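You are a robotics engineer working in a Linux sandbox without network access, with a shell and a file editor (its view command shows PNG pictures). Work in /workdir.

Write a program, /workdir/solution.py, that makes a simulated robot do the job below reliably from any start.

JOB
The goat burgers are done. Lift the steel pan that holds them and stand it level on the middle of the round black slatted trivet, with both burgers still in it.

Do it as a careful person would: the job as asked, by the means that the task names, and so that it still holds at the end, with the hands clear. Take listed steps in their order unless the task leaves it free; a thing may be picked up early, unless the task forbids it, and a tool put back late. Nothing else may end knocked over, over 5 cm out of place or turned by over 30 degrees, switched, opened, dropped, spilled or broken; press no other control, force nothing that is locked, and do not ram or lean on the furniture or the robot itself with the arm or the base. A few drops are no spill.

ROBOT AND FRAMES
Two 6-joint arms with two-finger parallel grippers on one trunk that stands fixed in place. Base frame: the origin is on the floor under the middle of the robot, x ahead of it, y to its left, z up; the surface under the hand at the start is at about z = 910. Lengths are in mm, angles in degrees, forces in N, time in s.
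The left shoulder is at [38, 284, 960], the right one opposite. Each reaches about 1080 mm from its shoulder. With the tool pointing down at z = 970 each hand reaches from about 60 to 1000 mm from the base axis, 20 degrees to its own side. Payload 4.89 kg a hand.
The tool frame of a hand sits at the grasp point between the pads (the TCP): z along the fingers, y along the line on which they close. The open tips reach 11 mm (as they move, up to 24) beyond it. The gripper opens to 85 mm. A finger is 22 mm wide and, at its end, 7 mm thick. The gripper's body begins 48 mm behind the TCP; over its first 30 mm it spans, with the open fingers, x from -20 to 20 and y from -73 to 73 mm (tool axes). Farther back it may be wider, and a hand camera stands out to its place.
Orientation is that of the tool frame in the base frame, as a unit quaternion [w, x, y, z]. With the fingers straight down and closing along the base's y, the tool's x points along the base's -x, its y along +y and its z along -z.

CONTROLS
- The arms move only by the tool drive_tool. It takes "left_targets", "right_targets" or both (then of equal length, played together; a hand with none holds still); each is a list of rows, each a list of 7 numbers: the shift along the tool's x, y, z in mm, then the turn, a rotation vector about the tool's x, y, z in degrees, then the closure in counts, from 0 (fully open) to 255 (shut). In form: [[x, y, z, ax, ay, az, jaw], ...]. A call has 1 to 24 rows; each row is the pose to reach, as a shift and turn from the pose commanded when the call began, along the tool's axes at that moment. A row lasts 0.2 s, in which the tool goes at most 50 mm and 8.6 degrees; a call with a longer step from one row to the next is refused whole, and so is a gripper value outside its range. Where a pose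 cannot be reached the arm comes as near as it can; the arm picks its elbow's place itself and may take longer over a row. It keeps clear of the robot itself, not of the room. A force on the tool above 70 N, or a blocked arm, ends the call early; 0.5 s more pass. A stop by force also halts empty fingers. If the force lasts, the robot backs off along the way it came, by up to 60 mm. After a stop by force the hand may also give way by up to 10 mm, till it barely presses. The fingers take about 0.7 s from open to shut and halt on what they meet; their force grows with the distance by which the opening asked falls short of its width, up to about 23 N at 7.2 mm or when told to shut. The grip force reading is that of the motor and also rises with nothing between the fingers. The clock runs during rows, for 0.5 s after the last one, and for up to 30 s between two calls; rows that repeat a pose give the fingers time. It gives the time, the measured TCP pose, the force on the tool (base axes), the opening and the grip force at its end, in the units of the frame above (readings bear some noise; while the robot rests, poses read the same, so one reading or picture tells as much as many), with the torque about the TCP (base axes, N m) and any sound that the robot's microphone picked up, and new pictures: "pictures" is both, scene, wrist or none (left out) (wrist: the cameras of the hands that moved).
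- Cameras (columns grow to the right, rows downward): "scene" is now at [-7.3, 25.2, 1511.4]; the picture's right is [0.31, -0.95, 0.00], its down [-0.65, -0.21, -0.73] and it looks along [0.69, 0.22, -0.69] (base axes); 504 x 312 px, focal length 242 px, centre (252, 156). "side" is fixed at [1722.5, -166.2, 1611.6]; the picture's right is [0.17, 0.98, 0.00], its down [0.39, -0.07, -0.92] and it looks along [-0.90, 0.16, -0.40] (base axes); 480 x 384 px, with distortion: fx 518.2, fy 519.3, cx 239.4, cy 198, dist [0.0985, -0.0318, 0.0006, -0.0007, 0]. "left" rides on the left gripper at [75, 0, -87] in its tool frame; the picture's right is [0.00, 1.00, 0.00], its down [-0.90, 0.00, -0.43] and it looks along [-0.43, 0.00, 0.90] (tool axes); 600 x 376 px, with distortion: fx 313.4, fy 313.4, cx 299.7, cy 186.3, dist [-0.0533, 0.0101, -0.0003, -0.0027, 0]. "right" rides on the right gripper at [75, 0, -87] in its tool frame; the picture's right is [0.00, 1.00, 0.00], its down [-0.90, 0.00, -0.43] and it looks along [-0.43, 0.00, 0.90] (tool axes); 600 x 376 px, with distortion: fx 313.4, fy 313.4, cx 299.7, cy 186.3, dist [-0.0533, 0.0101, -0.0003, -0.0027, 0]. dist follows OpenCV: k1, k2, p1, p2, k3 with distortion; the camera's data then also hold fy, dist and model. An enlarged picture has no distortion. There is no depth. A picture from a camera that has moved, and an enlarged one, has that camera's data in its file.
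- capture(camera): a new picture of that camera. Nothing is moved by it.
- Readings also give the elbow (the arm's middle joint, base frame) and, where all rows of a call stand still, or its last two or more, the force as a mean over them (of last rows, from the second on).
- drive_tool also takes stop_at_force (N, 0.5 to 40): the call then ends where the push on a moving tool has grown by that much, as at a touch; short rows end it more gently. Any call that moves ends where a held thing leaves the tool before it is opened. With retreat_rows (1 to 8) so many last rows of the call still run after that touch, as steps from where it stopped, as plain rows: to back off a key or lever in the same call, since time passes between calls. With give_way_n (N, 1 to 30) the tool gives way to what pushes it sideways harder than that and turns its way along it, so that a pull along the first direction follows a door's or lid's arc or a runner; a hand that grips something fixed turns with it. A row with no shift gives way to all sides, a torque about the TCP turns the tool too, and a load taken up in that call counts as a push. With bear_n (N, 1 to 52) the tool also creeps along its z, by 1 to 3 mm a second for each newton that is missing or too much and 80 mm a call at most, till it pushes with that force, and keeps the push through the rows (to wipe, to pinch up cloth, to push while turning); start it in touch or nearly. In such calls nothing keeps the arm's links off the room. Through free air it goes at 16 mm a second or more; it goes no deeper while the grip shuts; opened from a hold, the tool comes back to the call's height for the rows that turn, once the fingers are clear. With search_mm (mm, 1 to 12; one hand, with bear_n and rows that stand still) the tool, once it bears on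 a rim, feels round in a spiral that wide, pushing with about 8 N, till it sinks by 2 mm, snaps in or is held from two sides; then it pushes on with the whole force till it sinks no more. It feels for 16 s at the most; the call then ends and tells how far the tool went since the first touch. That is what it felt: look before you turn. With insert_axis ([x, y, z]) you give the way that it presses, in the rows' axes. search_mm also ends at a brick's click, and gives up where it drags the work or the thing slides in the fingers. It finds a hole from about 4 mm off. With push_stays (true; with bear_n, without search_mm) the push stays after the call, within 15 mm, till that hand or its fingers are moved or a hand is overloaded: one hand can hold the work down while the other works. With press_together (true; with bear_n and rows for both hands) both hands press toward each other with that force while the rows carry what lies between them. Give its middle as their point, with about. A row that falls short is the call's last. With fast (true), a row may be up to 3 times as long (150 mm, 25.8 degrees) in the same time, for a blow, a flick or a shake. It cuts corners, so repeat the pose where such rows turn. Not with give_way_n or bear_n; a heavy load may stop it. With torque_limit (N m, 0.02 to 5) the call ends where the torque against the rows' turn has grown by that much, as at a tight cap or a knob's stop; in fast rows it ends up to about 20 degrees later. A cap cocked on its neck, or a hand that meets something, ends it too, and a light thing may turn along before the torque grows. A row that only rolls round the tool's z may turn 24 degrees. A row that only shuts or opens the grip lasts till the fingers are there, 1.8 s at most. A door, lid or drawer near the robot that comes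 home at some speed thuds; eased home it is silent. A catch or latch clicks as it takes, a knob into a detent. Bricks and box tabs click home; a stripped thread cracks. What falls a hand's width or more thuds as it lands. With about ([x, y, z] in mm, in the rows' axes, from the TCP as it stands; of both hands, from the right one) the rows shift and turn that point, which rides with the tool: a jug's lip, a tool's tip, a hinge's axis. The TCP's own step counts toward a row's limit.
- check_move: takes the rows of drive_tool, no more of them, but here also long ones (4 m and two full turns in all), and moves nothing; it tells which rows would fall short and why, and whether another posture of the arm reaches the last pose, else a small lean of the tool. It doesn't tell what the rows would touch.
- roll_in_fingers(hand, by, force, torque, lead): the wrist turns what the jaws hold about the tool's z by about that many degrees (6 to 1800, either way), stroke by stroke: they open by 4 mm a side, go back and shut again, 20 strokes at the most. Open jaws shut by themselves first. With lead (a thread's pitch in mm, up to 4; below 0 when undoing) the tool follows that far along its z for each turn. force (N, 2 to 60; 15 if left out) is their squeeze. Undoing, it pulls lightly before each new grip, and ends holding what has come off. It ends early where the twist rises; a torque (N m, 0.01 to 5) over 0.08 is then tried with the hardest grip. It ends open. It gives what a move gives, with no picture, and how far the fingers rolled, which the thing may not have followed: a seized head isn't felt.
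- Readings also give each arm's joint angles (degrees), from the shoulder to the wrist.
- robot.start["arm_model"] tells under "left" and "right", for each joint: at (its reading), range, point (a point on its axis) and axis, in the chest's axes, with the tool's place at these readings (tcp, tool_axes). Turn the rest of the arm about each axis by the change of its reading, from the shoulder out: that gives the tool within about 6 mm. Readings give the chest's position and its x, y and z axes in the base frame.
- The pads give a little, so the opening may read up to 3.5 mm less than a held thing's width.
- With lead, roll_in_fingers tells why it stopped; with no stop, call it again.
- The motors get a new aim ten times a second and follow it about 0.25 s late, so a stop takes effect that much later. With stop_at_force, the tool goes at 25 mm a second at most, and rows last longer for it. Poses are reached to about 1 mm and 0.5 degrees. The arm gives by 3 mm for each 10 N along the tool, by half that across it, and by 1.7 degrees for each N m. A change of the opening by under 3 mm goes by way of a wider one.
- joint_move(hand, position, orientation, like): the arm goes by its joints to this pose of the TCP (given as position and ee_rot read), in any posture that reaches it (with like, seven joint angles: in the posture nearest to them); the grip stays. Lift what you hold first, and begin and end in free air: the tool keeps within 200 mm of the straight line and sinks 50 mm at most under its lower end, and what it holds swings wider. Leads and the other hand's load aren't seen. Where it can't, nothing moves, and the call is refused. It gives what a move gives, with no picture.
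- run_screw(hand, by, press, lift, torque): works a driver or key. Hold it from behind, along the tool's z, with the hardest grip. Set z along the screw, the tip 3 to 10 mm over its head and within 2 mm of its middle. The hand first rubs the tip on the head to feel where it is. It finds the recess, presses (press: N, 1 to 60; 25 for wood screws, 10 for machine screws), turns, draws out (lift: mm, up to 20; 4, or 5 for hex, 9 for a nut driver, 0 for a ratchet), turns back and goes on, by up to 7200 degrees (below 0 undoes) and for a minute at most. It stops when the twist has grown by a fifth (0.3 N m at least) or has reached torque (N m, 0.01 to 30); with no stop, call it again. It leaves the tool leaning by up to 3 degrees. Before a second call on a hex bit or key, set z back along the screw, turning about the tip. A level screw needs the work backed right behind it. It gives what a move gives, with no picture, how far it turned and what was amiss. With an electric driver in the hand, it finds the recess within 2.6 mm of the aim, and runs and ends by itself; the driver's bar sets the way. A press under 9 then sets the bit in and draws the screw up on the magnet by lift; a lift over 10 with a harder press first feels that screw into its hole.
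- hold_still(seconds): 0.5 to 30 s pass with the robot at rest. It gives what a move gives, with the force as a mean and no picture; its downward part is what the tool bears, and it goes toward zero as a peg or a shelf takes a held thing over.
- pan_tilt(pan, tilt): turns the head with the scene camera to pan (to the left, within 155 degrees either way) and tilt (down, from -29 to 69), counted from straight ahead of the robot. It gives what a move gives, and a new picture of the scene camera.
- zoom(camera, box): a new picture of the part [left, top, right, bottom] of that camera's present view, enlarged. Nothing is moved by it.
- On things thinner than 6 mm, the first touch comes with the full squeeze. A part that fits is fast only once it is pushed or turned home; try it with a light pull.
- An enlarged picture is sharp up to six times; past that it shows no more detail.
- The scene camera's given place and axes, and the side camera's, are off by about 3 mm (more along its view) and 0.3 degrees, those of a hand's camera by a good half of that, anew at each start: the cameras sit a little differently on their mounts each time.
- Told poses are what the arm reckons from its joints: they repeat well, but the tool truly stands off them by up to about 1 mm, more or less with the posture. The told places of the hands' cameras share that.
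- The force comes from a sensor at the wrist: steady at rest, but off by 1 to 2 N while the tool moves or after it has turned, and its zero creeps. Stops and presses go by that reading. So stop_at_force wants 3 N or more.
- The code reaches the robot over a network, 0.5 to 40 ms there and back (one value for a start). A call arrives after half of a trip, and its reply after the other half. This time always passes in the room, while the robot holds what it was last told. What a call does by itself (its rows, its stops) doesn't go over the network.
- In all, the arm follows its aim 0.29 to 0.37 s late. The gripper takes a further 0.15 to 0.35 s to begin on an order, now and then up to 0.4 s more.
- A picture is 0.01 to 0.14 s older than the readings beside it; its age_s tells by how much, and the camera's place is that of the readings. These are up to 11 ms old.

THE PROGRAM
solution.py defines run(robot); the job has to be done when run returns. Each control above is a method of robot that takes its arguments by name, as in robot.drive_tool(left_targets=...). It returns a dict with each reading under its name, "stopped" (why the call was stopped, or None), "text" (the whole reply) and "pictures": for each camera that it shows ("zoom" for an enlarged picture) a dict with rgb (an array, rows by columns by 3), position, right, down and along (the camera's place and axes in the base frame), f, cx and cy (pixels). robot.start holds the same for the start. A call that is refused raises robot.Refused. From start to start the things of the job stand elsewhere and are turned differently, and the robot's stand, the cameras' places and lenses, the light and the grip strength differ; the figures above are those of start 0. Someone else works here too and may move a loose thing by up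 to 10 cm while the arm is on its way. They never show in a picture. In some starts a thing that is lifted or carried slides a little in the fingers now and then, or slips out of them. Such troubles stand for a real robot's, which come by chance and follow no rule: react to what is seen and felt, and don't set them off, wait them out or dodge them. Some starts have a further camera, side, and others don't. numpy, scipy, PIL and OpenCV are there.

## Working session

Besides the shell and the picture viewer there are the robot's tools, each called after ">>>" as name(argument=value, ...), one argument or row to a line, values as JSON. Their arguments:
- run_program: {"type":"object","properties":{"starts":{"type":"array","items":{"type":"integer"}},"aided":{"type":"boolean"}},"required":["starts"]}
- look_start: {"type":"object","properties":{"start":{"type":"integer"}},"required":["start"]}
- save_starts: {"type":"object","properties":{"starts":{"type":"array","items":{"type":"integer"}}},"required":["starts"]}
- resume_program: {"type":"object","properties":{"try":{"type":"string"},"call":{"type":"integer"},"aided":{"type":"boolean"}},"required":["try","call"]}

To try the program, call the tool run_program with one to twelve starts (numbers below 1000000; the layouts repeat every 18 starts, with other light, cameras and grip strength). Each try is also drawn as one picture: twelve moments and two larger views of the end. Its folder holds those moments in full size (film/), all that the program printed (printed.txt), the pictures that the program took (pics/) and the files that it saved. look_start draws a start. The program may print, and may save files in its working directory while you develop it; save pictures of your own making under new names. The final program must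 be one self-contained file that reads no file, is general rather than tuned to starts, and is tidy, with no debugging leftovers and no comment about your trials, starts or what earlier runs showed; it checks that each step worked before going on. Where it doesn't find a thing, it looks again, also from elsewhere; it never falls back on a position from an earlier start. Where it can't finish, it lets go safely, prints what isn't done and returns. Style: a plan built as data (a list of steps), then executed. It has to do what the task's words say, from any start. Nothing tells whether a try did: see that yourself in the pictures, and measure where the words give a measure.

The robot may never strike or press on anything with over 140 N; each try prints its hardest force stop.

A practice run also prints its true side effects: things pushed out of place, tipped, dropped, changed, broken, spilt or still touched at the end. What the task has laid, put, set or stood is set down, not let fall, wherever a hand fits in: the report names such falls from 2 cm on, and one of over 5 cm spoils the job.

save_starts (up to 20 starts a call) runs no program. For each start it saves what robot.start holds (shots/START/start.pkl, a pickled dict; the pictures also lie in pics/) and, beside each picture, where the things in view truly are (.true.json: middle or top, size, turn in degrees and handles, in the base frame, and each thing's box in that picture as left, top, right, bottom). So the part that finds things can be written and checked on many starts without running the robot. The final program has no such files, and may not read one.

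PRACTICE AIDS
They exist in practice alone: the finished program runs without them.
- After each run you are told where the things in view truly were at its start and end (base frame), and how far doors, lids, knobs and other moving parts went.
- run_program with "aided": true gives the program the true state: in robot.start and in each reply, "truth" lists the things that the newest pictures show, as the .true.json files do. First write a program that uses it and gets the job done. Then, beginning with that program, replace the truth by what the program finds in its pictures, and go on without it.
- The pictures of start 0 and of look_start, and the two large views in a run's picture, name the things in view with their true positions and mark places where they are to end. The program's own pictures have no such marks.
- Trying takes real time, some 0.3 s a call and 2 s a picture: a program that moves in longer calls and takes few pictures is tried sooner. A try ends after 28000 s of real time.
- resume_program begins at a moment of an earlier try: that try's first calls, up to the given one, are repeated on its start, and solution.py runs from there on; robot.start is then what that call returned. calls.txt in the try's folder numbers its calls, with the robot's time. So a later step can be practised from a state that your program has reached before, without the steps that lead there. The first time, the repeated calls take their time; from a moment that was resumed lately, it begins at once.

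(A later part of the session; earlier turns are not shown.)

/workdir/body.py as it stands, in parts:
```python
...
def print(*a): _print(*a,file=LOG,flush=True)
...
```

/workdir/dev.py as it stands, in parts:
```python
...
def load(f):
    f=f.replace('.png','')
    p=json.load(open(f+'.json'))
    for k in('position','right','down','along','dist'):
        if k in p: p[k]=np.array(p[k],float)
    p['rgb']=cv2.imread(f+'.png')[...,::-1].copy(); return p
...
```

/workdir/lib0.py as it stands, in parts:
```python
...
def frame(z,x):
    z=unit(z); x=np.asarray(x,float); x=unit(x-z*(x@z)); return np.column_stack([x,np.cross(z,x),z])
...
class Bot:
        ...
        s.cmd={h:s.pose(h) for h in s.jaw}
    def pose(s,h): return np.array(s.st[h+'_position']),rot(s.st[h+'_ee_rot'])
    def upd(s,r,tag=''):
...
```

View /workdir/m1.png

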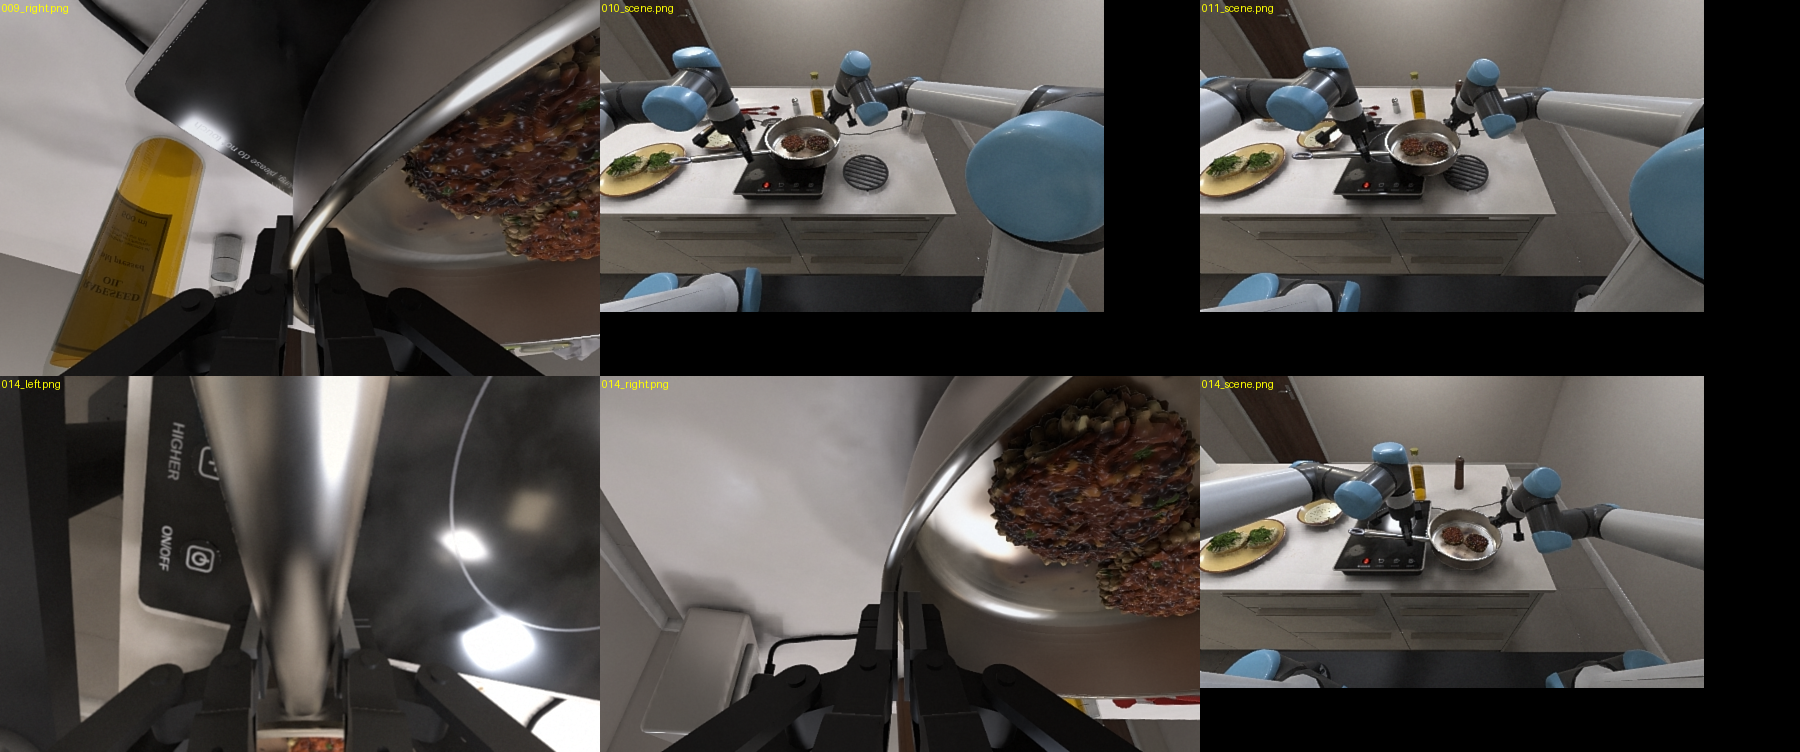

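```bash
cd /workdir; cat > p1_head.py <<'E'
"""Carry the steel pan with both burgers from the hob to the middle of the trivet.

The pan is too heavy to stay level in one gripper, so the left hand takes the handle and the
right hand the rim opposite it. Pan and trivet are found by fitting their outlines to the
pictures. The job is the list PLAN at the end; each step checks its own result and, where that
is amiss, names the step to go on from.

Poses are 4 x 4 matrices in mm. The pan's frame lies at the middle of its underside, with x
toward the handle and z up.
"""
from collections import namedtuple

import cv2
import numpy as np
from scipy.spatial.transform import Rotation

UP = np.array([0.0, 0.0, 1.0])
HANDS = ("left", "right")

# The things.
COUNTER_Z = 910.0
WORK_AREA = ((280.0, 940.0), (-560.0, 620.0))
RIM_RADIUS, RIM_HEIGHT, RIM_BEAD = 127.5, 69.5, 2.8
HANDLE_ROOT, HANDLE_ROOT_HEIGHT, HANDLE_END = 130.0, 54.0, 334.0
HANDLE_RISE = np.radians(20.0)
HANDLE_HALF_WIDTHS, HANDLE_HALF_DEPTH = (10.5, 14.5), 7.0
TRIVET_RADIUS, TRIVET_HEIGHT, TRIVET_BAR = 90.0, 18.0, 4.0
BURGER_RADIUS, BURGER_TOP = 42.0, 30.0

E
cat > p2_vision.py <<'E'

# ---------------------------------------------------------------- geometry

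def unit(v):
    return v / np.linalg.norm(v, axis=-1, keepdims=True)


def make_pose(position, rotation=np.eye(3)):
    position = np.asarray(position, float)
    pose = np.zeros(np.broadcast_shapes(position.shape[:-1], rotation.shape[:-2]) + (4, 4))
    pose[..., :3, :3], pose[..., :3, 3], pose[..., 3, 3] = rotation, position, 1.0
    return pose


def turn(rotation_vector):
    return Rotation.from_rotvec(rotation_vector, degrees=True).as_matrix()


def level_pose(position, heading):
    return make_pose(position, turn(np.multiply.outer(heading, UP)))


def nudged(pose, shift, rotation_vector=(0.0, 0.0, 0.0)):
    """The pose shifted, and turned about its own origin, along the base axes."""
    return make_pose(pose[..., :3, 3] + shift, turn(rotation_vector) @ pose[..., :3, :3])


def difference(a, b):
    """The shift and rotation vector that nudge pose a into pose b."""
    return b[:3, 3] - a[:3, 3], Rotation.from_matrix(b[:3, :3] @ a[:3, :3].T).as_rotvec(degrees=True)


def between(a, b, part):
    shift, rotation_vector = difference(a, b)
    return nudged(a, shift * part, rotation_vector * part)


def turned(pose, vectors):
    return vectors @ np.swapaxes(pose[..., :3, :3], -1, -2)


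def placed(pose, points):
    return turned(pose, points) + pose[..., None, :3, 3]


def heading_of(pose):
    return np.degrees(np.arctan2(pose[1, 0], pose[0, 0]))


def tilt_of(pose):
    return np.degrees(np.arccos(np.clip(pose[..., 2, 2], -1.0, 1.0)))


def flat_distance(a, b):
    return float(np.hypot(a[0] - b[0], a[1] - b[1]))


def circle(count):
    angles = np.arange(count) * 2 * np.pi / count
    return np.stack([np.cos(angles), np.sin(angles), np.zeros(count)], -1)


def grid(xs, ys, zs):
    return np.stack(np.meshgrid(xs, ys, zs, indexing="ij"), -1).reshape(-1, 3).astype(float)


def handle_axis(reach):
    """The point on the handle's axis at this distance from the pan's middle, in the pan's frame."""
    reach = np.asarray(reach, float)
    return np.stack([reach, 0 * reach, HANDLE_ROOT_HEIGHT + (reach - HANDLE_ROOT) * np.tan(HANDLE_RISE)], -1)


def best_apart(points, scores, count, spacing):
    """Indices of the best-scoring points that lie at least `spacing` from one another."""
    scores, chosen = scores.astype(float), []
    while len(chosen) < count and np.isfinite(scores.max()):
        chosen.append(int(scores.argmax()))
        scores[np.linalg.norm(points - points[chosen[-1]], axis=-1) < spacing] = -np.inf
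    return chosen


# ---------------------------------------------------------------- pictures

def sample(image, pixels):
    """The image's values at these pixels; zero outside it."""
    flat = pixels.reshape(-1, 2).astype(np.float32)
    padded = np.pad(flat, ((0, -len(flat) % 1024), (0, 0))).reshape(-1, 1024, 2)
    values = cv2.remap(image, padded, None, cv2.INTER_LINEAR)
    return values.reshape((-1,) + image.shape[2:])[:len(flat)].reshape(pixels.shape[:-1] + image.shape[2:])


class View:
    """A picture with its camera. `slack` is how far (mm) the camera may be off its told place."""

    def __init__(self, picture, slack):
        self.slack = slack
        self.position = np.array(picture["position"], float)
        self.axes = np.array([picture["right"], picture["down"], picture["along"]], float)
        self.focal = np.array([picture["f"], picture.get("fy", picture["f"])])
        self.centre = np.array([picture["cx"], picture["cy"]]) - 0.5
        self.distortion = picture.get("dist")
        self.rgb = cv2.GaussianBlur(np.asarray(picture["rgb"], np.float32), (0, 0), 0.7)
        self.log_grey = np.log(self.rgb.mean(-1) + 8.0)
        dx, dy = (cv2.Sobel(self.rgb, cv2.CV_32F, *order, scale=1 / 8) for order in ((1, 0), (0, 1)))
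        xx, yy, xy = (dx * dx).mean(-1), (dy * dy).mean(-1), (dx * dy).mean(-1)
        size = np.sqrt(xx + yy) + 1e-3
        self._edges = {0: np.dstack([xx - yy, 2 * xy]) / (size * (size + 12.0))[..., None]}

    def edges(self, blur=0.0):
        """Edge strength (0 to 1) as a vector at twice the angle of the edge's normal."""
        blur = round(blur)
        if blur not in self._edges:
            self._edges[blur] = cv2.GaussianBlur(self._edges[0], (0, 0), blur)
        return self._edges[blur]

    def project(self, points):
        local = (points - self.position) @ self.axes.T
        depth = np.maximum(local[..., 2], 1e-3)
        x, y = np.clip(local[..., 0] / depth, -4, 4), np.clip(local[..., 1] / depth, -4, 4)
        if self.distortion is not None:
            k1, k2, p1, p2, k3 = self.distortion
            r2 = x * x + y * y
            gain = 1 + r2 * (k1 + r2 * (k2 + r2 * k3))
            x, y = (x * gain + 2 * p1 * x * y + p2 * (r2 + 2 * x * x),
                    y * gain + 2 * p2 * x * y + p1 * (r2 + 2 * y * y))
        return np.stack([x, y], -1) * self.focal + self.centre

    def shows(self, pixels):
        return ((pixels > 2) & (pixels < np.array(self.rgb.shape[1::-1]) - 3)).all(-1)


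# ---------------------------------------------------------------- finding the pan

Ribs = namedtuple("Ribs", "middle along wide deep")


def rim_ribs(count):
    """Oval cross-sections of the rim: their middles, the way the tube runs, and their half axes."""
    out = circle(count)
    return Ribs(out * RIM_RADIUS + UP * RIM_HEIGHT, np.cross(UP, out), out * RIM_BEAD,
                np.tile(UP * RIM_BEAD, (count, 1)))


def handle_ribs(count):
    reach = np.linspace(HANDLE_ROOT + 12, HANDLE_END - 8, count)
    along = np.tile([np.cos(HANDLE_RISE), 0.0, np.sin(HANDLE_RISE)], (count, 1))
    across = np.array([0.0, 1.0, 0.0])
    half_width = np.interp(reach, (HANDLE_ROOT, HANDLE_END), HANDLE_HALF_WIDTHS)
    return Ribs(handle_axis(reach), along, np.outer(half_width, across), np.cross(along, across) * HANDLE_HALF_DEPTH)


def pan_ribs(on_rim, on_handle):
    return Ribs(*map(np.vstack, zip(rim_ribs(on_rim), handle_ribs(on_handle))))


def rib_outline(view, poses, ribs):
    """Each rib in the picture: its pixel, the normal to the tube, its half width, and pixels per mm."""
    middle, along = placed(poses, ribs.middle), turned(poses, ribs.along)
    side = unit(np.cross(along, middle - view.position))
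    half = np.hypot((turned(poses, ribs.wide) * side).sum(-1), (turned(poses, ribs.deep) * side).sum(-1))
    pixel = view.project(middle)
    normal = unit((view.project(middle + along) - pixel)[..., ::-1] * (1, -1) + 1e-9)
    scale = np.abs(((view.project(middle + side) - pixel) * normal).sum(-1)) + 1e-3
    return pixel, normal, half * scale, scale


def rib_edges(edges, pixel, normal, half):
    """How strongly the picture has an edge along either side of each rib."""
    doubled = np.stack([normal[..., 0] ** 2 - normal[..., 1] ** 2, 2 * normal[..., 0] * normal[..., 1]], -1)
    return [(sample(edges, pixel + side * normal * half[..., None]) * doubled).sum(-1) for side in (-1, 1)]


def match_scores(views, poses, ribs, blur_mm):
    """For each pose, how well the ribs lie on the edges of all views, these blurred by blur_mm."""
    scores = np.zeros(len(poses))
    typical = np.median(poses[:, :3, 3], axis=0) + UP * RIM_HEIGHT
    for view in views:
        edges = view.edges(blur_mm * view.focal[0] / np.linalg.norm(typical - view.position))
        for first in range(0, len(poses), 2000):
            pixel, normal, half, _ = rib_outline(view, poses[first:first + 2000], ribs)
            strength = sum(rib_edges(edges, pixel, normal, half))
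            scores[first:first + 2000] += (strength / (np.abs(strength) + 0.5)).mean(-1)
    return scores


def refine_pan(views, pose, level):
    """Pull the pan's outline onto the nearest edges; each camera may shift within its slack."""
    ribs = pan_ribs(90, 36)
    free = np.eye(6)[[0, 1, 2, 5] if level else slice(None)]
    prior = np.concatenate([np.full(len(free), 0.02)] + [np.full(3, 20 / v.slack ** 2) for v in views])
    offsets = np.zeros((len(views), 3))
    for reach in (9, 7, 5, 4, 3, 2.5, 2.5):
        steps = np.linspace(-reach, reach, 41)
        lhs, rhs = np.diag(prior), -prior * np.concatenate([np.zeros(len(free)), offsets.ravel()])
        for k, view in enumerate(views):
            seen = nudged(pose, offsets[k])
            pixel, normal, half, scale = rib_outline(view, seen, ribs)
            tried = pixel + (steps[:, None] * scale)[..., None] * normal
            a, b = np.maximum(rib_edges(view.edges(0.3 * np.median(scale)), tried, normal, half), 0)
            strength = (a + b + 2 * np.sqrt(a * b)) * (1 - 0.3 * (steps[:, None] / reach) ** 2) / 4
            miss = steps[strength.argmax(0)]
            weight = 2 * strength.max(0) * view.shows(pixel) / (1 + (2.5 * miss / reach) ** 2)
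            moved = view.project(placed(nudged(seen, free[:, :3] * 0.1, free[:, 3:] * 0.1), ribs.middle))
            slope = np.zeros((len(prior), len(miss)))
            slope[:len(free)] = ((moved - pixel) * normal).sum(-1) / (0.1 * scale)
            slope[len(free) + 3 * k:][:3] = slope[:3]
            lhs, rhs = lhs + (slope * weight) @ slope.T, rhs + (slope * weight) @ miss
        change = np.linalg.solve(lhs, rhs)
        step = change[:len(free)] @ free
        pose, offsets = nudged(pose, step[:3], step[3:]), offsets + change[len(free):].reshape(-1, 3)
    return pose, offsets


def pan_support(views, pose, offsets):
    """The share of the rim and of the handle that the pictures confirm, as their geometric mean."""
    shares = []
    for ribs in (rim_ribs(90), handle_ribs(36)):
        confirmed = shown = 0
        for view, offset in zip(views, offsets):
            pixel, normal, half, scale = rib_outline(view, nudged(pose, offset), ribs)
            tried = pixel + (np.linspace(-1, 1, 5)[:, None] * scale)[..., None] * normal
            a, b = (side.max(0) for side in rib_edges(view.edges(), tried, normal, half))
            confirmed += (np.clip((a + b + 2 * np.minimum(a, b)) / 1.6, 0, 1) * view.shows(pixel)).sum()
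            shown += view.shows(pixel).sum()
        shares.append(confirmed / max(shown, len(ribs.middle)))
    return float(np.sqrt(np.prod(shares)))


def fit_pan(views, guesses, level=False):
    """The best fit of the pan near any of the guesses, and its support."""
    ribs, random = pan_ribs(30, 12), np.random.default_rng(0)
    landmarks = np.array([handle_axis(HANDLE_END), [-100.0, 80.0, RIM_HEIGHT], [-100.0, -80.0, RIM_HEIGHT]])
    spread = np.array([0.0, 0.0, 0.25]) if level else np.array([0.4, 0.4, 0.25])
    poses = guesses
    for blur, count in ((9, 30), (7, 24), (5, 16), (4, 10), (3, 5)):
        scores = match_scores(views, poses, ribs, blur)
        best = poses[best_apart(placed(poses, landmarks).reshape(-1, 9), scores, count, 4 * blur)]
        noise = random.normal(size=(len(best) * 40, 6)) * 0.7 * blur
        poses = np.concatenate([best, nudged(np.repeat(best, 40, 0), noise[:, :3], noise[:, 3:] * spread)])
    fits = [refine_pan(views, pose, level) for pose in best]
    return max(((pose, pan_support(views, pose, offsets)) for pose, offsets in fits), key=lambda fit: fit[1])


def guesses_anywhere(views):
    """Level poses of every heading at the places in the work area that look most like the rim."""
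    places = grid(np.arange(*WORK_AREA[0], 12), np.arange(*WORK_AREA[1], 12), COUNTER_Z + np.arange(0, 101, 20))
    scores = match_scores(views, make_pose(places), rim_ribs(20), 7)
    places = places[best_apart(places, scores, 20, 25)]
    return level_pose(places[:, None], np.arange(0.0, 360.0, 3.0)).reshape(-1, 4, 4)


def guesses_about(pose, pivot, shift, swing):
    """The pose, and many that are swung about the pivot and shifted by about that much."""
    noise = np.random.default_rng(0).normal(size=(8000, 6)) * np.linspace(0, 1.3, 8000)[:, None]
    moves = nudged(make_pose(pivot), noise[:, :3] * shift, noise[:, 3:] * swing)
    return moves @ make_pose(-pivot) @ pose


def count_burgers(view, pan):
    """How many burger-sized patches of dark red-brown lie in the pan."""
    span = np.arange(-120.0, 121.0, 2.0)
    points = grid(span, span, [BURGER_TOP])
    inside = np.hypot(points[:, 0], points[:, 1]) < RIM_RADIUS - 8
    colour = np.log(sample(view.rgb, view.project(placed(pan, points))) + 8.0)
    redness = colour[:, 0] - colour[:, 1:].mean(-1)
    meat = (inside & (redness > np.percentile(redness[inside], 20) + 0.2)).astype(np.float32)
    disc = cv2.getStructuringElement(cv2.MORPH_ELLIPSE, (int(0.8 * BURGER_RADIUS),) * 2).astype(np.float32)
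    cover = cv2.filter2D(meat.reshape(len(span), -1), -1, disc / disc.sum(), borderType=cv2.BORDER_CONSTANT).ravel()
    return int((cover[best_apart(points, cover, 2, 1.7 * BURGER_RADIUS)] > 0.4).sum())


# ---------------------------------------------------------------- finding the trivet

def hidden_by_pan(view, pan, points):
    """Which points the pan's bowl hides from the camera."""
    to_pan = np.linalg.inv(pan)
    eye, local = placed(to_pan, view.position[None])[0], placed(to_pan, points)
    hidden = np.zeros(points.shape[:-1], bool)
    for height in (0.0, RIM_HEIGHT / 2, RIM_HEIGHT):
        crossing = eye + (local - eye) * ((height - eye[2]) / (local[..., 2] - eye[2]))[..., None]
        hidden |= np.hypot(crossing[..., 0], crossing[..., 1]) < RIM_RADIUS + 3
    return hidden


def ring_contrast(view, tops, gap, pan):
    """Round each place: how much darker it is `gap` inside the trivet's outline than outside, and where that shows."""
    out = circle(60)
    bar = tops[:, None] + out * (TRIVET_RADIUS - TRIVET_BAR) - UP * TRIVET_BAR
    side = unit(np.cross(bar - view.position, np.cross(UP, out)))
    inner, outer = view.project(bar + side * (TRIVET_BAR - gap)), view.project(bar + side * (TRIVET_BAR + gap))
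    visible = view.shows(inner) & view.shows(outer)
    if pan is not None:
        visible &= ~hidden_by_pan(view, pan, bar)
    return (sample(view.log_grey, outer) - sample(view.log_grey, inner)) * visible, visible


def slat_strength(view, top, pan):
    """How strongly the visible part of the disc at this place is striped in one direction."""
    span = np.arange(-70.0, 71.0, 2.0)
    points = grid(span, span, [0.0])
    points = top + points[np.linalg.norm(points, axis=-1) < TRIVET_RADIUS - 14]
    if pan is not None:
        points = points[~hidden_by_pan(view, pan, points)]
    if len(points) < 30:
        return 0.0
    return float(np.linalg.norm(sample(view.edges(), view.project(points)).mean(0)))


def fit_trivet(view, area, pan=None):
    """The middle of the top of the best dark slatted disc in the area, and its support."""
    tops = grid(np.arange(*area[0], 5), np.arange(*area[1], 5), [COUNTER_Z + TRIVET_HEIGHT])
    contrast, visible = ring_contrast(view, tops, 4.5, pan)
    scores = (np.clip(contrast, -0.5, 0.5) - 0.15 * visible).sum(-1)
    fits = []
    for top in tops[best_apart(tops, scores, 5, 25)]:
        for step, gap in ((1.5, 2.5), (0.4, 1.5)):
            near = top + grid(np.arange(-5, 6) * step, np.arange(-5, 6) * step, [0.0])
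            contrast, visible = ring_contrast(view, near, gap, pan)
            top = near[(np.tanh(contrast) * visible.all(0)).sum(-1).argmax()]
        contrast, visible = ring_contrast(view, top[None], 3.0, pan)
        outline = np.clip(contrast / 0.3, -1, 1).sum() / max(visible.sum(), 14)
        fits.append((top, float(outline * min(1.0, slat_strength(view, top, pan) / 0.08))))
    return max(fits, key=lambda fit: fit[1])

E
cat > ev.py <<'E'
exec(open('p1_head.py').read()+open('p2_vision.py').read())
import pickle,glob,time,sys
np.set_printoptions(precision=1,suppress=True,linewidth=200)
def draw(views,pan=None,top=None):
    out=[]
    for v in views:
        a=np.zeros((384,600,3),np.uint8); h,w=v.rgb.shape[:2]; a[:h,:w]=v.rgb[...,::-1]
        if pan is not None:
            p,n,hf,_=rib_outline(v,pan,pan_ribs(60,20))
            for s in(-1,1):
                for q in p+s*n*hf[:,None]: cv2.circle(a,tuple(int(round(x)) for x in q),1,(0,255,0),-1)
        if top is not None:
            for q in v.project(top+circle(40)*90): cv2.circle(a,tuple(int(round(x)) for x in q),1,(255,0,255),-1)
        out.append(a)
    return np.hstack(out)
def tp(W):
    t=W['pan']; P=level_pose(np.array([*t['centre'][:2],t['centre'][2]-74.2]),float(t['yaw'])); return nudged(P,-P[:3,0]*122.5)
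def vs(r): return [View(p,5 if c=='scene' else 2) for c,p in r['pictures'].items() if c!='side']
E
cat > t.py <<'E'
from ev import *
for tag in('start','survey','hover','end'):
  for f in sorted(glob.glob(f'runs/005_*/d*_{tag}.pkl')):
    _,r,W=pickle.load(open(f,'rb')); t=time.time(); V=vs(r)
    G=guesses_anywhere(V); t1=time.time()-t
    P,s=fit_pan(V,G,True); t2=time.time()-t; P2,o=refine_pan(V,P,False)
    print(f[9:],*difference(tp(W),P),round(s,2),'| free',*difference(tp(W),P2),[count_burgers(v,P) for v in V],'%.1f %.1f'%(t1,t2))
E
python t.py
```

```text
start1/d01_start.pkl [-7.4 -3.6  8.1] [ 0.  0. -0.] 0.8 | free [-4.1 -2.9  6.5] [ 0.1 -1.2 -0.9] [2, 2, 2] 0.8 1.3
start10/d01_start.pkl [-8.9 -1.2  9.1] [ 0.  0. -0.] 0.93 | free [-8.5 -0.9  8.7] [-0.1 -0.7 -0.6] [2, 1, 2] 0.8 1.2
start13/d01_start.pkl [-8.  -1.3  8.5] [ 0.  0. -0.] 0.85 | free [-5.7 -0.3  7. ] [ 1.  -0.6 -0.2] [2, 2, 2] 0.7 1.1
start15/d01_start.pkl [-11.4  -4.5  11.1] [ 0.   0.  -0.6] 0.76 | free [-9.1 -3.8 10.3] [ 0.5 -0.7 -0.9] [2, 2, 2] 0.8 1.2
start2/d01_start.pkl [-8.5 -1.4  9.3] [ 0.  0. -0.] 0.88 | free [-6.2 -0.5  8.1] [ 0.5 -0.8 -0.4] [2, 2, 2] 0.8 1.1
start3/d01_start.pkl [-7.2 -5.   9.3] [ 0.   0.  -0.7] 0.86 | free [-3.7 -3.4  9.4] [ 0.8 -1.3 -0.9] [2, 2, 2] 0.7 1.0
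start4/d01_start.pkl [-10.2  -0.6   9.3] [ 0.   0.  -0.2] 0.88 | free [-8.8  0.   8.7] [ 0.5 -0.5 -0.3] [2, 2, 2] 0.7 1.0
start5/d01_start.pkl [-9.2  1.4 10.2] [ 0.   0.  -0.1] 0.83 | free [-8.5  2.   9.9] [ 0.6 -0.2 -0. ] [2, 2, 2] 0.7 1.0
start7/d01_start.pkl [-10.2  -2.3  14. ] [ 0.   0.  -0.2] 0.9 | free [-7.6 -1.2 12.4] [ 0.6 -0.7 -0.3] [2, 2, 2] 0.7 1.0
start8/d01_start.pkl [-12.3   1.2   8.9] [ 0.   0.  -0.3] 0.91 | free [-8.6  1.8  6.9] [ 0.6 -0.9 -0.7] [2, 2, 2] 0.7 1.0
start1/d03_survey.pkl [-4.7  2.  11.5] [0.  0.  0.3] 0.93 | free [-4.   2.1 11. ] [ 0.1 -0.4  0.2] [2, 0, 2] 0.7 1.0
start10/d03_survey.pkl [-5.4  1.1  8.4] [0. 0. 0.] 0.88 | free [-4.8  2.3  9.5] [ 0.9 -0.6 -0.3] [2, 2, 2] 0.7 1.0
start13/d03_survey.pkl [-4.1  2.8  8.3] [ 0.   0.  -0.1] 0.86 | free [-2.9  4.2  8.4] [ 1.4 -1.  -0.4] [2, 2, 2] 0.7 1.0
start15/d03_survey.pkl [-4.9  4.  12.3] [0.  0.  0.4] 0.9 | free [-4.2  4.1 11.9] [ 0.3 -0.7  0.1] [2, 0, 2] 0.7 1.1
start2/d03_survey.pkl [-4.3  3.1  8. ] [0. 0. 0.] 0.87 | free [-2.7  3.9  8. ] [ 0.6 -1.1 -0.3] [2, 2, 2] 0.7 1.1
start3/d03_survey.pkl [-5.8  3.7 15.2] [0.  0.  0.1] 0.95 | free [-6.8  5.9 18.1] [1.  0.5 0. ] [2, 0, 2] 0.7 1.1
start4/d03_survey.pkl [-6.8  0.   5.9] [ 0.   0.  -0.5] 0.9 | free [-6.   1.6  6.7] [ 0.4 -0.8 -0.7] [2, 2, 2] 0.7 1.1
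start5/d03_survey.pkl [-5.4  3.3  9. ] [ 0.   0.  -0.3] 0.86 | free [-4.6  4.6  9.6] [ 0.5 -0.6 -0.3] [2, 2, 2] 0.7 1.1
start7/d03_survey.pkl [-5.6  2.8  9.4] [ 0.  0. -0.] 0.9 | free [-4.3  3.3  9.7] [ 0.6 -0.8 -0.3] [2, 2, 2] 0.7 1.1
start8/d03_survey.pkl [ 2.1 -2.4  1. ] [ 0.   0.  -0.3] 0.92 | free [ 2.6 -1.8  1.5] [ 0.8 -1.3 -1. ] [2, 2, 2] 0.7 1.1
start1/d04_hover.pkl [ 0.8 -1.4  1.7] [0.  0.  0.4] 0.84 | free [ 3.8 -1.2 -1.4] [ 1.1 -1.5 -0.1] [2, 2, 2] 0.8 1.1
start10/d04_hover.pkl [0.5 0.3 1.2] [0.  0.  0.4] 0.82 | free [ 2.5 -0.4 -2.2] [ 1.7 -1.6 -0.5] [2, 2, 2] 0.7 1.1
start13/d04_hover.pkl [-1.9  2.   3.6] [ 0.   0.  -0.2] 0.83 | free [ 4.5  3.1 -2.4] [ 2.3 -1.5  0. ] [2, 2, 2] 0.7 1.0
start15/d04_hover.pkl [-0.3 -0.5  2.9] [0.  0.  0.2] 0.83 | free [ 2.3 -0.3 -0.1] [ 1.5 -1.5 -0.3] [2, 2, 2] 0.7 1.1
start2/d04_hover.pkl [1.  0.4 1. ] [0.  0.  0.1] 0.86 | free [ 3.5 -0.1 -1.4] [ 0.8 -1.6 -0.6] [2, 2, 2] 0.7 1.1
start3/d04_hover.pkl [ 1.7 -2.3  1.7] [ 0.   0.  -0.2] 0.86 | free [ 4.1 -0.4 -1.3] [ 2.  -1.1 -0.4] [2, 2, 2] 0.7 1.1
start4/d04_hover.pkl [-1.1  1.2  2.6] [0.  0.  0.2] 0.86 | free [0.2 1.9 0.8] [ 0.9 -0.9  0. ] [2, 2, 2] 0.8 1.1
start5/d04_hover.pkl [ 0.4  0.9 -1.9] [ 0.   0.  -0.1] 0.79 | free [ 1.6  1.8 -1.7] [ 1.  -1.1 -0.4] [2, 2, 2] 0.8 1.1
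start7/d04_hover.pkl [-1.7  0.6  4.8] [ 0.   0.  -0.1] 0.83 | free [2.  2.5 0.8] [ 1.4 -1.   0.2] [2, 2, 2] 0.7 1.1
start8/d04_hover.pkl [ 2.5 -1.4  2.4] [ 0.  0. -0.] 0.85 | free [ 4.3 -1.1  0.2] [ 0.9 -1.  -0.3] [2, 2, 2] 0.7 1.1
start1/d13_end.pkl [-0.5 -0.3  3.4] [0.  0.  0.1] 0.8 | free [-0.9 -3.1  4. ] [ 0.2 -1.2 -0.6] [2, 2, 2] 0.7 1.1
start10/d13_end.pkl [-0.2 -2.1  4.8] [0.  0.  0.1] 0.83 | free [ 1.9 -4.9  2.2] [ 0.3 -1.5 -0.2] [2, 2, 2] 0.8 1.1
start13/d13_end.pkl [-1.6  0.2  5.6] [ 0.   0.  -0.6] 0.88 | free [-0.2 -2.3  3.5] [ 0.7 -2.5 -1.6] [2, 2, 2] 0.8 1.2
start15/d13_end.pkl [-1.4 -2.3  6.6] [ 0.  0. -0.] 0.79 | free [-0.9 -3.5  5.5] [-0.1 -2.2 -0.8] [2, 2, 2] 0.8 1.2
start2/d13_end.pkl [ 1.  -0.6  4.6] [0. 0. 0.] 0.87 | free [ 1.3 -2.7  3.2] [ 0.1 -2.3 -1. ] [2, 2, 2] 0.8 1.2
start3/d13_end.pkl [ 1.1 -0.4  3.8] [0.  0.  0.1] 0.83 | free [ 1.5 -0.8  3.6] [-0.  -0.9 -0.1] [2, 2, 2] 0.8 1.1
start4/d13_end.pkl [-1.7 -0.2  6.1] [ 0.   0.  -0.1] 0.84 | free [-0.7 -0.2  5.5] [ 0.4 -0.4  0. ] [2, 2, 2] 0.8 1.2
start5/d13_end.pkl [ 2.6 -0.1  6.1] [0.  0.  0.2] 0.85 | free [ 3.2 -1.2  5.5] [ 0.7 -0.6  0.1] [2, 2, 2] 0.8 1.1
start7/d13_end.pkl [-2.   4.6  6.2] [ 0.   0.  -0.2] 0.87 | free [-1.5  4.   5.2] [ 0.2 -0.8 -0.5] [2, 2, 2] 0.7 1.1
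start8/d13_end.pkl [ 3.1 -1.3  2.9] [0.  0.  0.4] 0.82 | free [ 3.3 -2.5  1.8] [ 0.3 -1.5 -0.4] [2, 2, 2] 0.7 1.1
```

```bash
cd /workdir; cat > t2.py <<'E'
from ev import *
for d in sorted(glob.glob('runs/005_*')):
  o=[]
  for tag,c in(('start','scene'),('head','scene'),('survey','right'),('survey','scene'),('lift','scene'),('carry2','scene'),('carry3','scene'),('carry4','scene')):
    _,r,W=pickle.load(open(glob.glob(f'{d}/d*_{tag}.pkl')[0],'rb')); v=View(r['pictures'][c],3)
    T=W['T']; area=WORK_AREA if tag in('start','head') else [(x-120,x+120) for x in T[:2]]
    top,s=fit_trivet(v,area,tp(W)); o.append('%4.0f %4.0f %.2f'%(*(top-T)[:2],s))
  print(d[9:].ljust(8),' |'.join(o))
E
time python t2.py
```

```text
start1      8   -4 1.00 |   6   -5 0.99 |  -0    0 1.00 |   6   -5 1.00 |   5   -6 0.46 |   6   -5 0.99 |   5   -5 1.00 |   7   -5 1.00
start10    -1   -6 1.00 |  -3   -4 1.00 |   1   -2 1.00 |  -2   -4 1.00 |  -2   -4 1.00 |  -3   -4 0.99 |  -2   -4 1.00 |  54 -126 0.23
start13     1    1 1.00 |   2    2 1.00 |   2   -1 1.00 |   2    2 1.00 |   2    2 1.00 |   2    2 1.00 |   4    3 1.00 | -29   65 0.39
start15    -4   -4 1.00 |  -4   -3 1.00 |   2    1 1.00 |  -4   -3 1.00 |  -5   -3 0.51 |  -5   -3 1.00 |  -5   -3 0.99 |  -2   -3 1.00
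start2      2   -1 1.00 |   1   -2 1.00 |   2    2 1.00 |   1   -2 1.00 |   2   -2 1.00 |   2   -2 1.00 |   3   -1 1.00 | -10  -18 0.51
start3     -8    2 1.00 |  -8    0 1.00 |   4   -1 1.00 |  -8    0 1.00 |  -8   -1 0.84 |  -8    0 1.00 |  -7    3 1.00 |  -6   -2 1.00
start4      1    2 1.00 |   1    1 1.00 |  -0    3 1.00 |   1    2 1.00 |   1    1 0.76 |   1    2 1.00 |   2    2 1.00 |   2    0 0.95
start5      1    1 1.00 |   1   -2 1.00 |   6    2 1.00 |   1   -2 1.00 |   1   -2 1.00 |   1   -0 1.00 |   2    0 1.00 |  -6  -10 0.45
start7      0    0 1.00 |  -0   -0 1.00 |   3    3 1.00 |  -0   -0 1.00 |  -0   -0 1.00 |  -0   -0 1.00 |   1    0 1.00 | -10   18 0.54
start8     -0    1 1.00 |   1   -1 1.00 |   0   -1 1.00 |   1   -1 1.00 |   0   -2 0.88 |   1    0 1.00 |   2    1 0.99 |   2   -1 0.97
real	0m16.098s
user	0m14.504s
sys	0m1.995s
```

```bash
cd /workdir; cat > t.py <<'E'
from ev import *
import ev
D=[]
for tag in('start','survey','hover','near','end'):
  for f in sorted(glob.glob(f'runs/005_*/d*_{tag}.pkl')):
    _,r,W=pickle.load(open(f,'rb')); D.append((tag,vs(r),tp(W)))
res=[]
for R in np.arange(126,133,1.):
  for H in np.arange(67,78,1.5):
    for B in (1.5,2.1,2.8,3.5):
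      ev.RIM_RADIUS,ev.RIM_HEIGHT,ev.RIM_BEAD=R,H,B; rb=ev.rim_ribs(60)
      du=np.arange(-2,5.)
      s=np.mean([match_scores(V,nudged(P,du[:,None]*P[:3,0]),rb,0.3) for _,V,P in D],0)
      res.append((s.max(),R,H,B,du[s.argmax()]))
for x in sorted(res)[::-1][:10]: print(*np.round(x,3))
ev.RIM_RADIUS,ev.RIM_HEIGHT,ev.RIM_BEAD=max(res)[1:4]
a=np.vstack([draw(D[i][1][:2],nudged(D[i][2],max(res)[4]*D[i][2][:3,0])) for i in(10,20)])
print(list(r['pictures']))
cv2.imwrite('m1.png',cv2.resize(a,None,fx=1.4,fy=1.4))
E
python t.py
```

```text
1.168 132.0 68.5 1.5 -1.0
1.167 131.0 68.5 1.5 -1.0
1.162 131.0 70.0 1.5 0.0
1.16 132.0 67.0 1.5 -2.0
1.16 132.0 70.0 1.5 0.0
1.158 132.0 68.5 2.1 -1.0
1.156 132.0 70.0 2.1 -1.0
1.156 131.0 68.5 2.1 -1.0
1.155 131.0 67.0 1.5 -2.0
1.153 131.0 70.0 2.1 0.0
['scene', 'right', 'left']
```

View /workdir/m1.png

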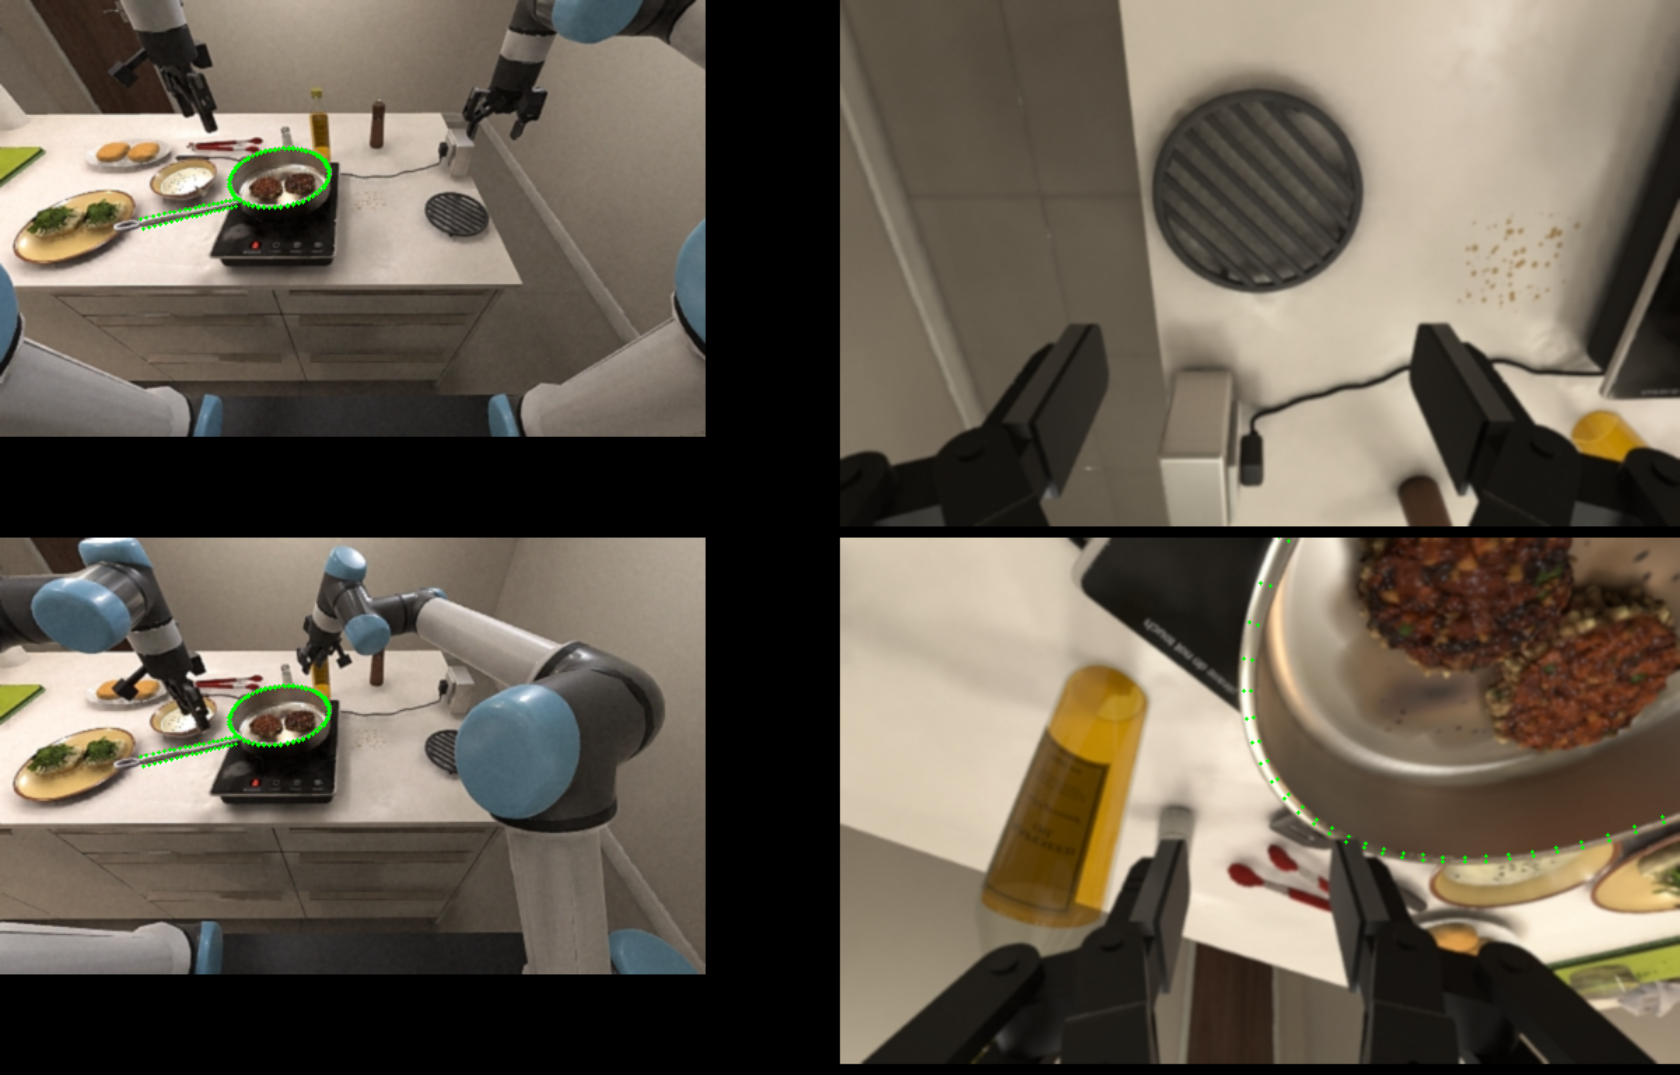

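```bash
cd /workdir; cat > t.py <<'E'
from ev import *
import ev
D=[]
tags=('start','survey','hover','near','around','lift','end')
for tag in tags:
  for f in sorted(glob.glob(f'runs/005_*/d*_{tag}.pkl')):
    _,r,W=pickle.load(open(f,'rb')); D.append((tag,vs(r),tp(W)))
res=[]
for H in np.arange(51,58,1.):
 for A in (19,19.5,20,20.5,21):
  for w0 in (9.5,10.5,11.5):
   for w1 in (13.5,14.5):
      ev.HANDLE_ROOT_HEIGHT,ev.HANDLE_RISE,ev.HANDLE_HALF_WIDTHS=H,np.radians(A),(w0,w1); rb=ev.handle_ribs(30)
      res.append((np.mean([match_scores(V,P[None],rb,0.3) for _,V,P in D]),H,A,w0,w1))
for x in sorted(res)[::-1][:5]: print(*np.round(x,3))
def test(R,H,B,hh,A,w0,w1,show=False):
    ev.RIM_RADIUS,ev.RIM_HEIGHT,ev.RIM_BEAD=R,H,B
    ev.HANDLE_ROOT_HEIGHT,ev.HANDLE_RISE,ev.HANDLE_HALF_WIDTHS=hh,np.radians(A),(w0,w1)
    E=np.array([np.concatenate(difference(P,refine_pan(V,P,False)[0])).reshape(2,3)@P[:3,:3] for _,V,P in D]).reshape(len(tags),-1,6)
    if show:
        for t,e in zip(tags,E): print(t,e.mean(0),e.std(0))
    return np.sqrt(((E*[1,1,1,3,3,3])**2).mean())
x=np.array([131,69.5,2.3,54,20,10.5,14.5]); st=np.array([.5,1,.3,1,.4,.3,.3]); b=test(*x,True)
for it in range(3):
  for i in range(7):
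    for s in(-1,1):
      y=x.copy(); y[i]+=s*st[i]; c=test(*y)
      if c<b-.01: x,b=y,c; break
print(x,b); test(*x,True)
E
time python t.py
```

```text
1.032 57.0 19.0 9.5 13.5
1.03 56.0 19.0 9.5 13.5
1.03 56.0 19.0 9.5 14.5
1.029 56.0 19.5 9.5 13.5
1.027 55.0 19.5 9.5 13.5
start [ 1.4  0.9  3.2 -0.4 -0.1 -0. ] [1.6 1.4 2.2 0.2 0.3 0.3]
survey [ 1.6 -0.6  3.8 -0.3 -0.2  0.2] [1.2 1.2 2.3 0.5 0.2 0.1]
hover [-0.8 -2.8 -1.2 -1.  -0.5  0.3] [1.2 1.2 1.  0.2 0.3 0.2]
near [-0.4 -1.7  0.2 -0.6 -0.4  0.2] [1.1 1.5 1.1 0.3 0.2 0.2]
around [-1.   3.5  2.7 -0.1  0.2 -0.9] [1.  2.1 1.4 0.4 0.2 0.5]
lift [-0.7  4.5  1.7  0.1  0.2 -0.9] [1.3 1.7 0.9 0.4 0.1 0.4]
end [ 0.1 -0.4  2.  -0.4 -0.1 -0.1] [1.5 1.5 1.5 0.6 0.4 0.4]
[132.5  69.5   2.3  56.   20.4  10.8  14.5] 1.6192588381662893
start [-0.  -1.   0.9  0.   0.   0.7] [1.3 1.6 2.4 0.3 0.3 0.3]
survey [-0.4 -1.   1.2  0.2  0.   0.4] [1.3 1.4 2.  0.4 0.2 0.1]
hover [-0.7 -2.2 -0.1 -0.3 -0.3  0.5] [1.2 1.2 1.  0.2 0.3 0.3]
near [-0.1 -1.1  1.3  0.1 -0.2  0.4] [1.1 1.4 1.1 0.3 0.2 0.2]
around [-0.4  2.   1.3  0.3  0.4 -0.3] [1.2 2.2 1.4 0.4 0.2 0.5]
lift [-0.8  1.6  0.1  0.4  0.4 -0.1] [1.5 1.8 0.7 0.5 0.2 0.2]
end [ 0.1 -1.4  0.9  0.  -0.1  0.4] [1.5 1.8 1.7 0.5 0.4 0.4]
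real	1m7.478s
user	1m6.430s
sys	0m1.167s
```

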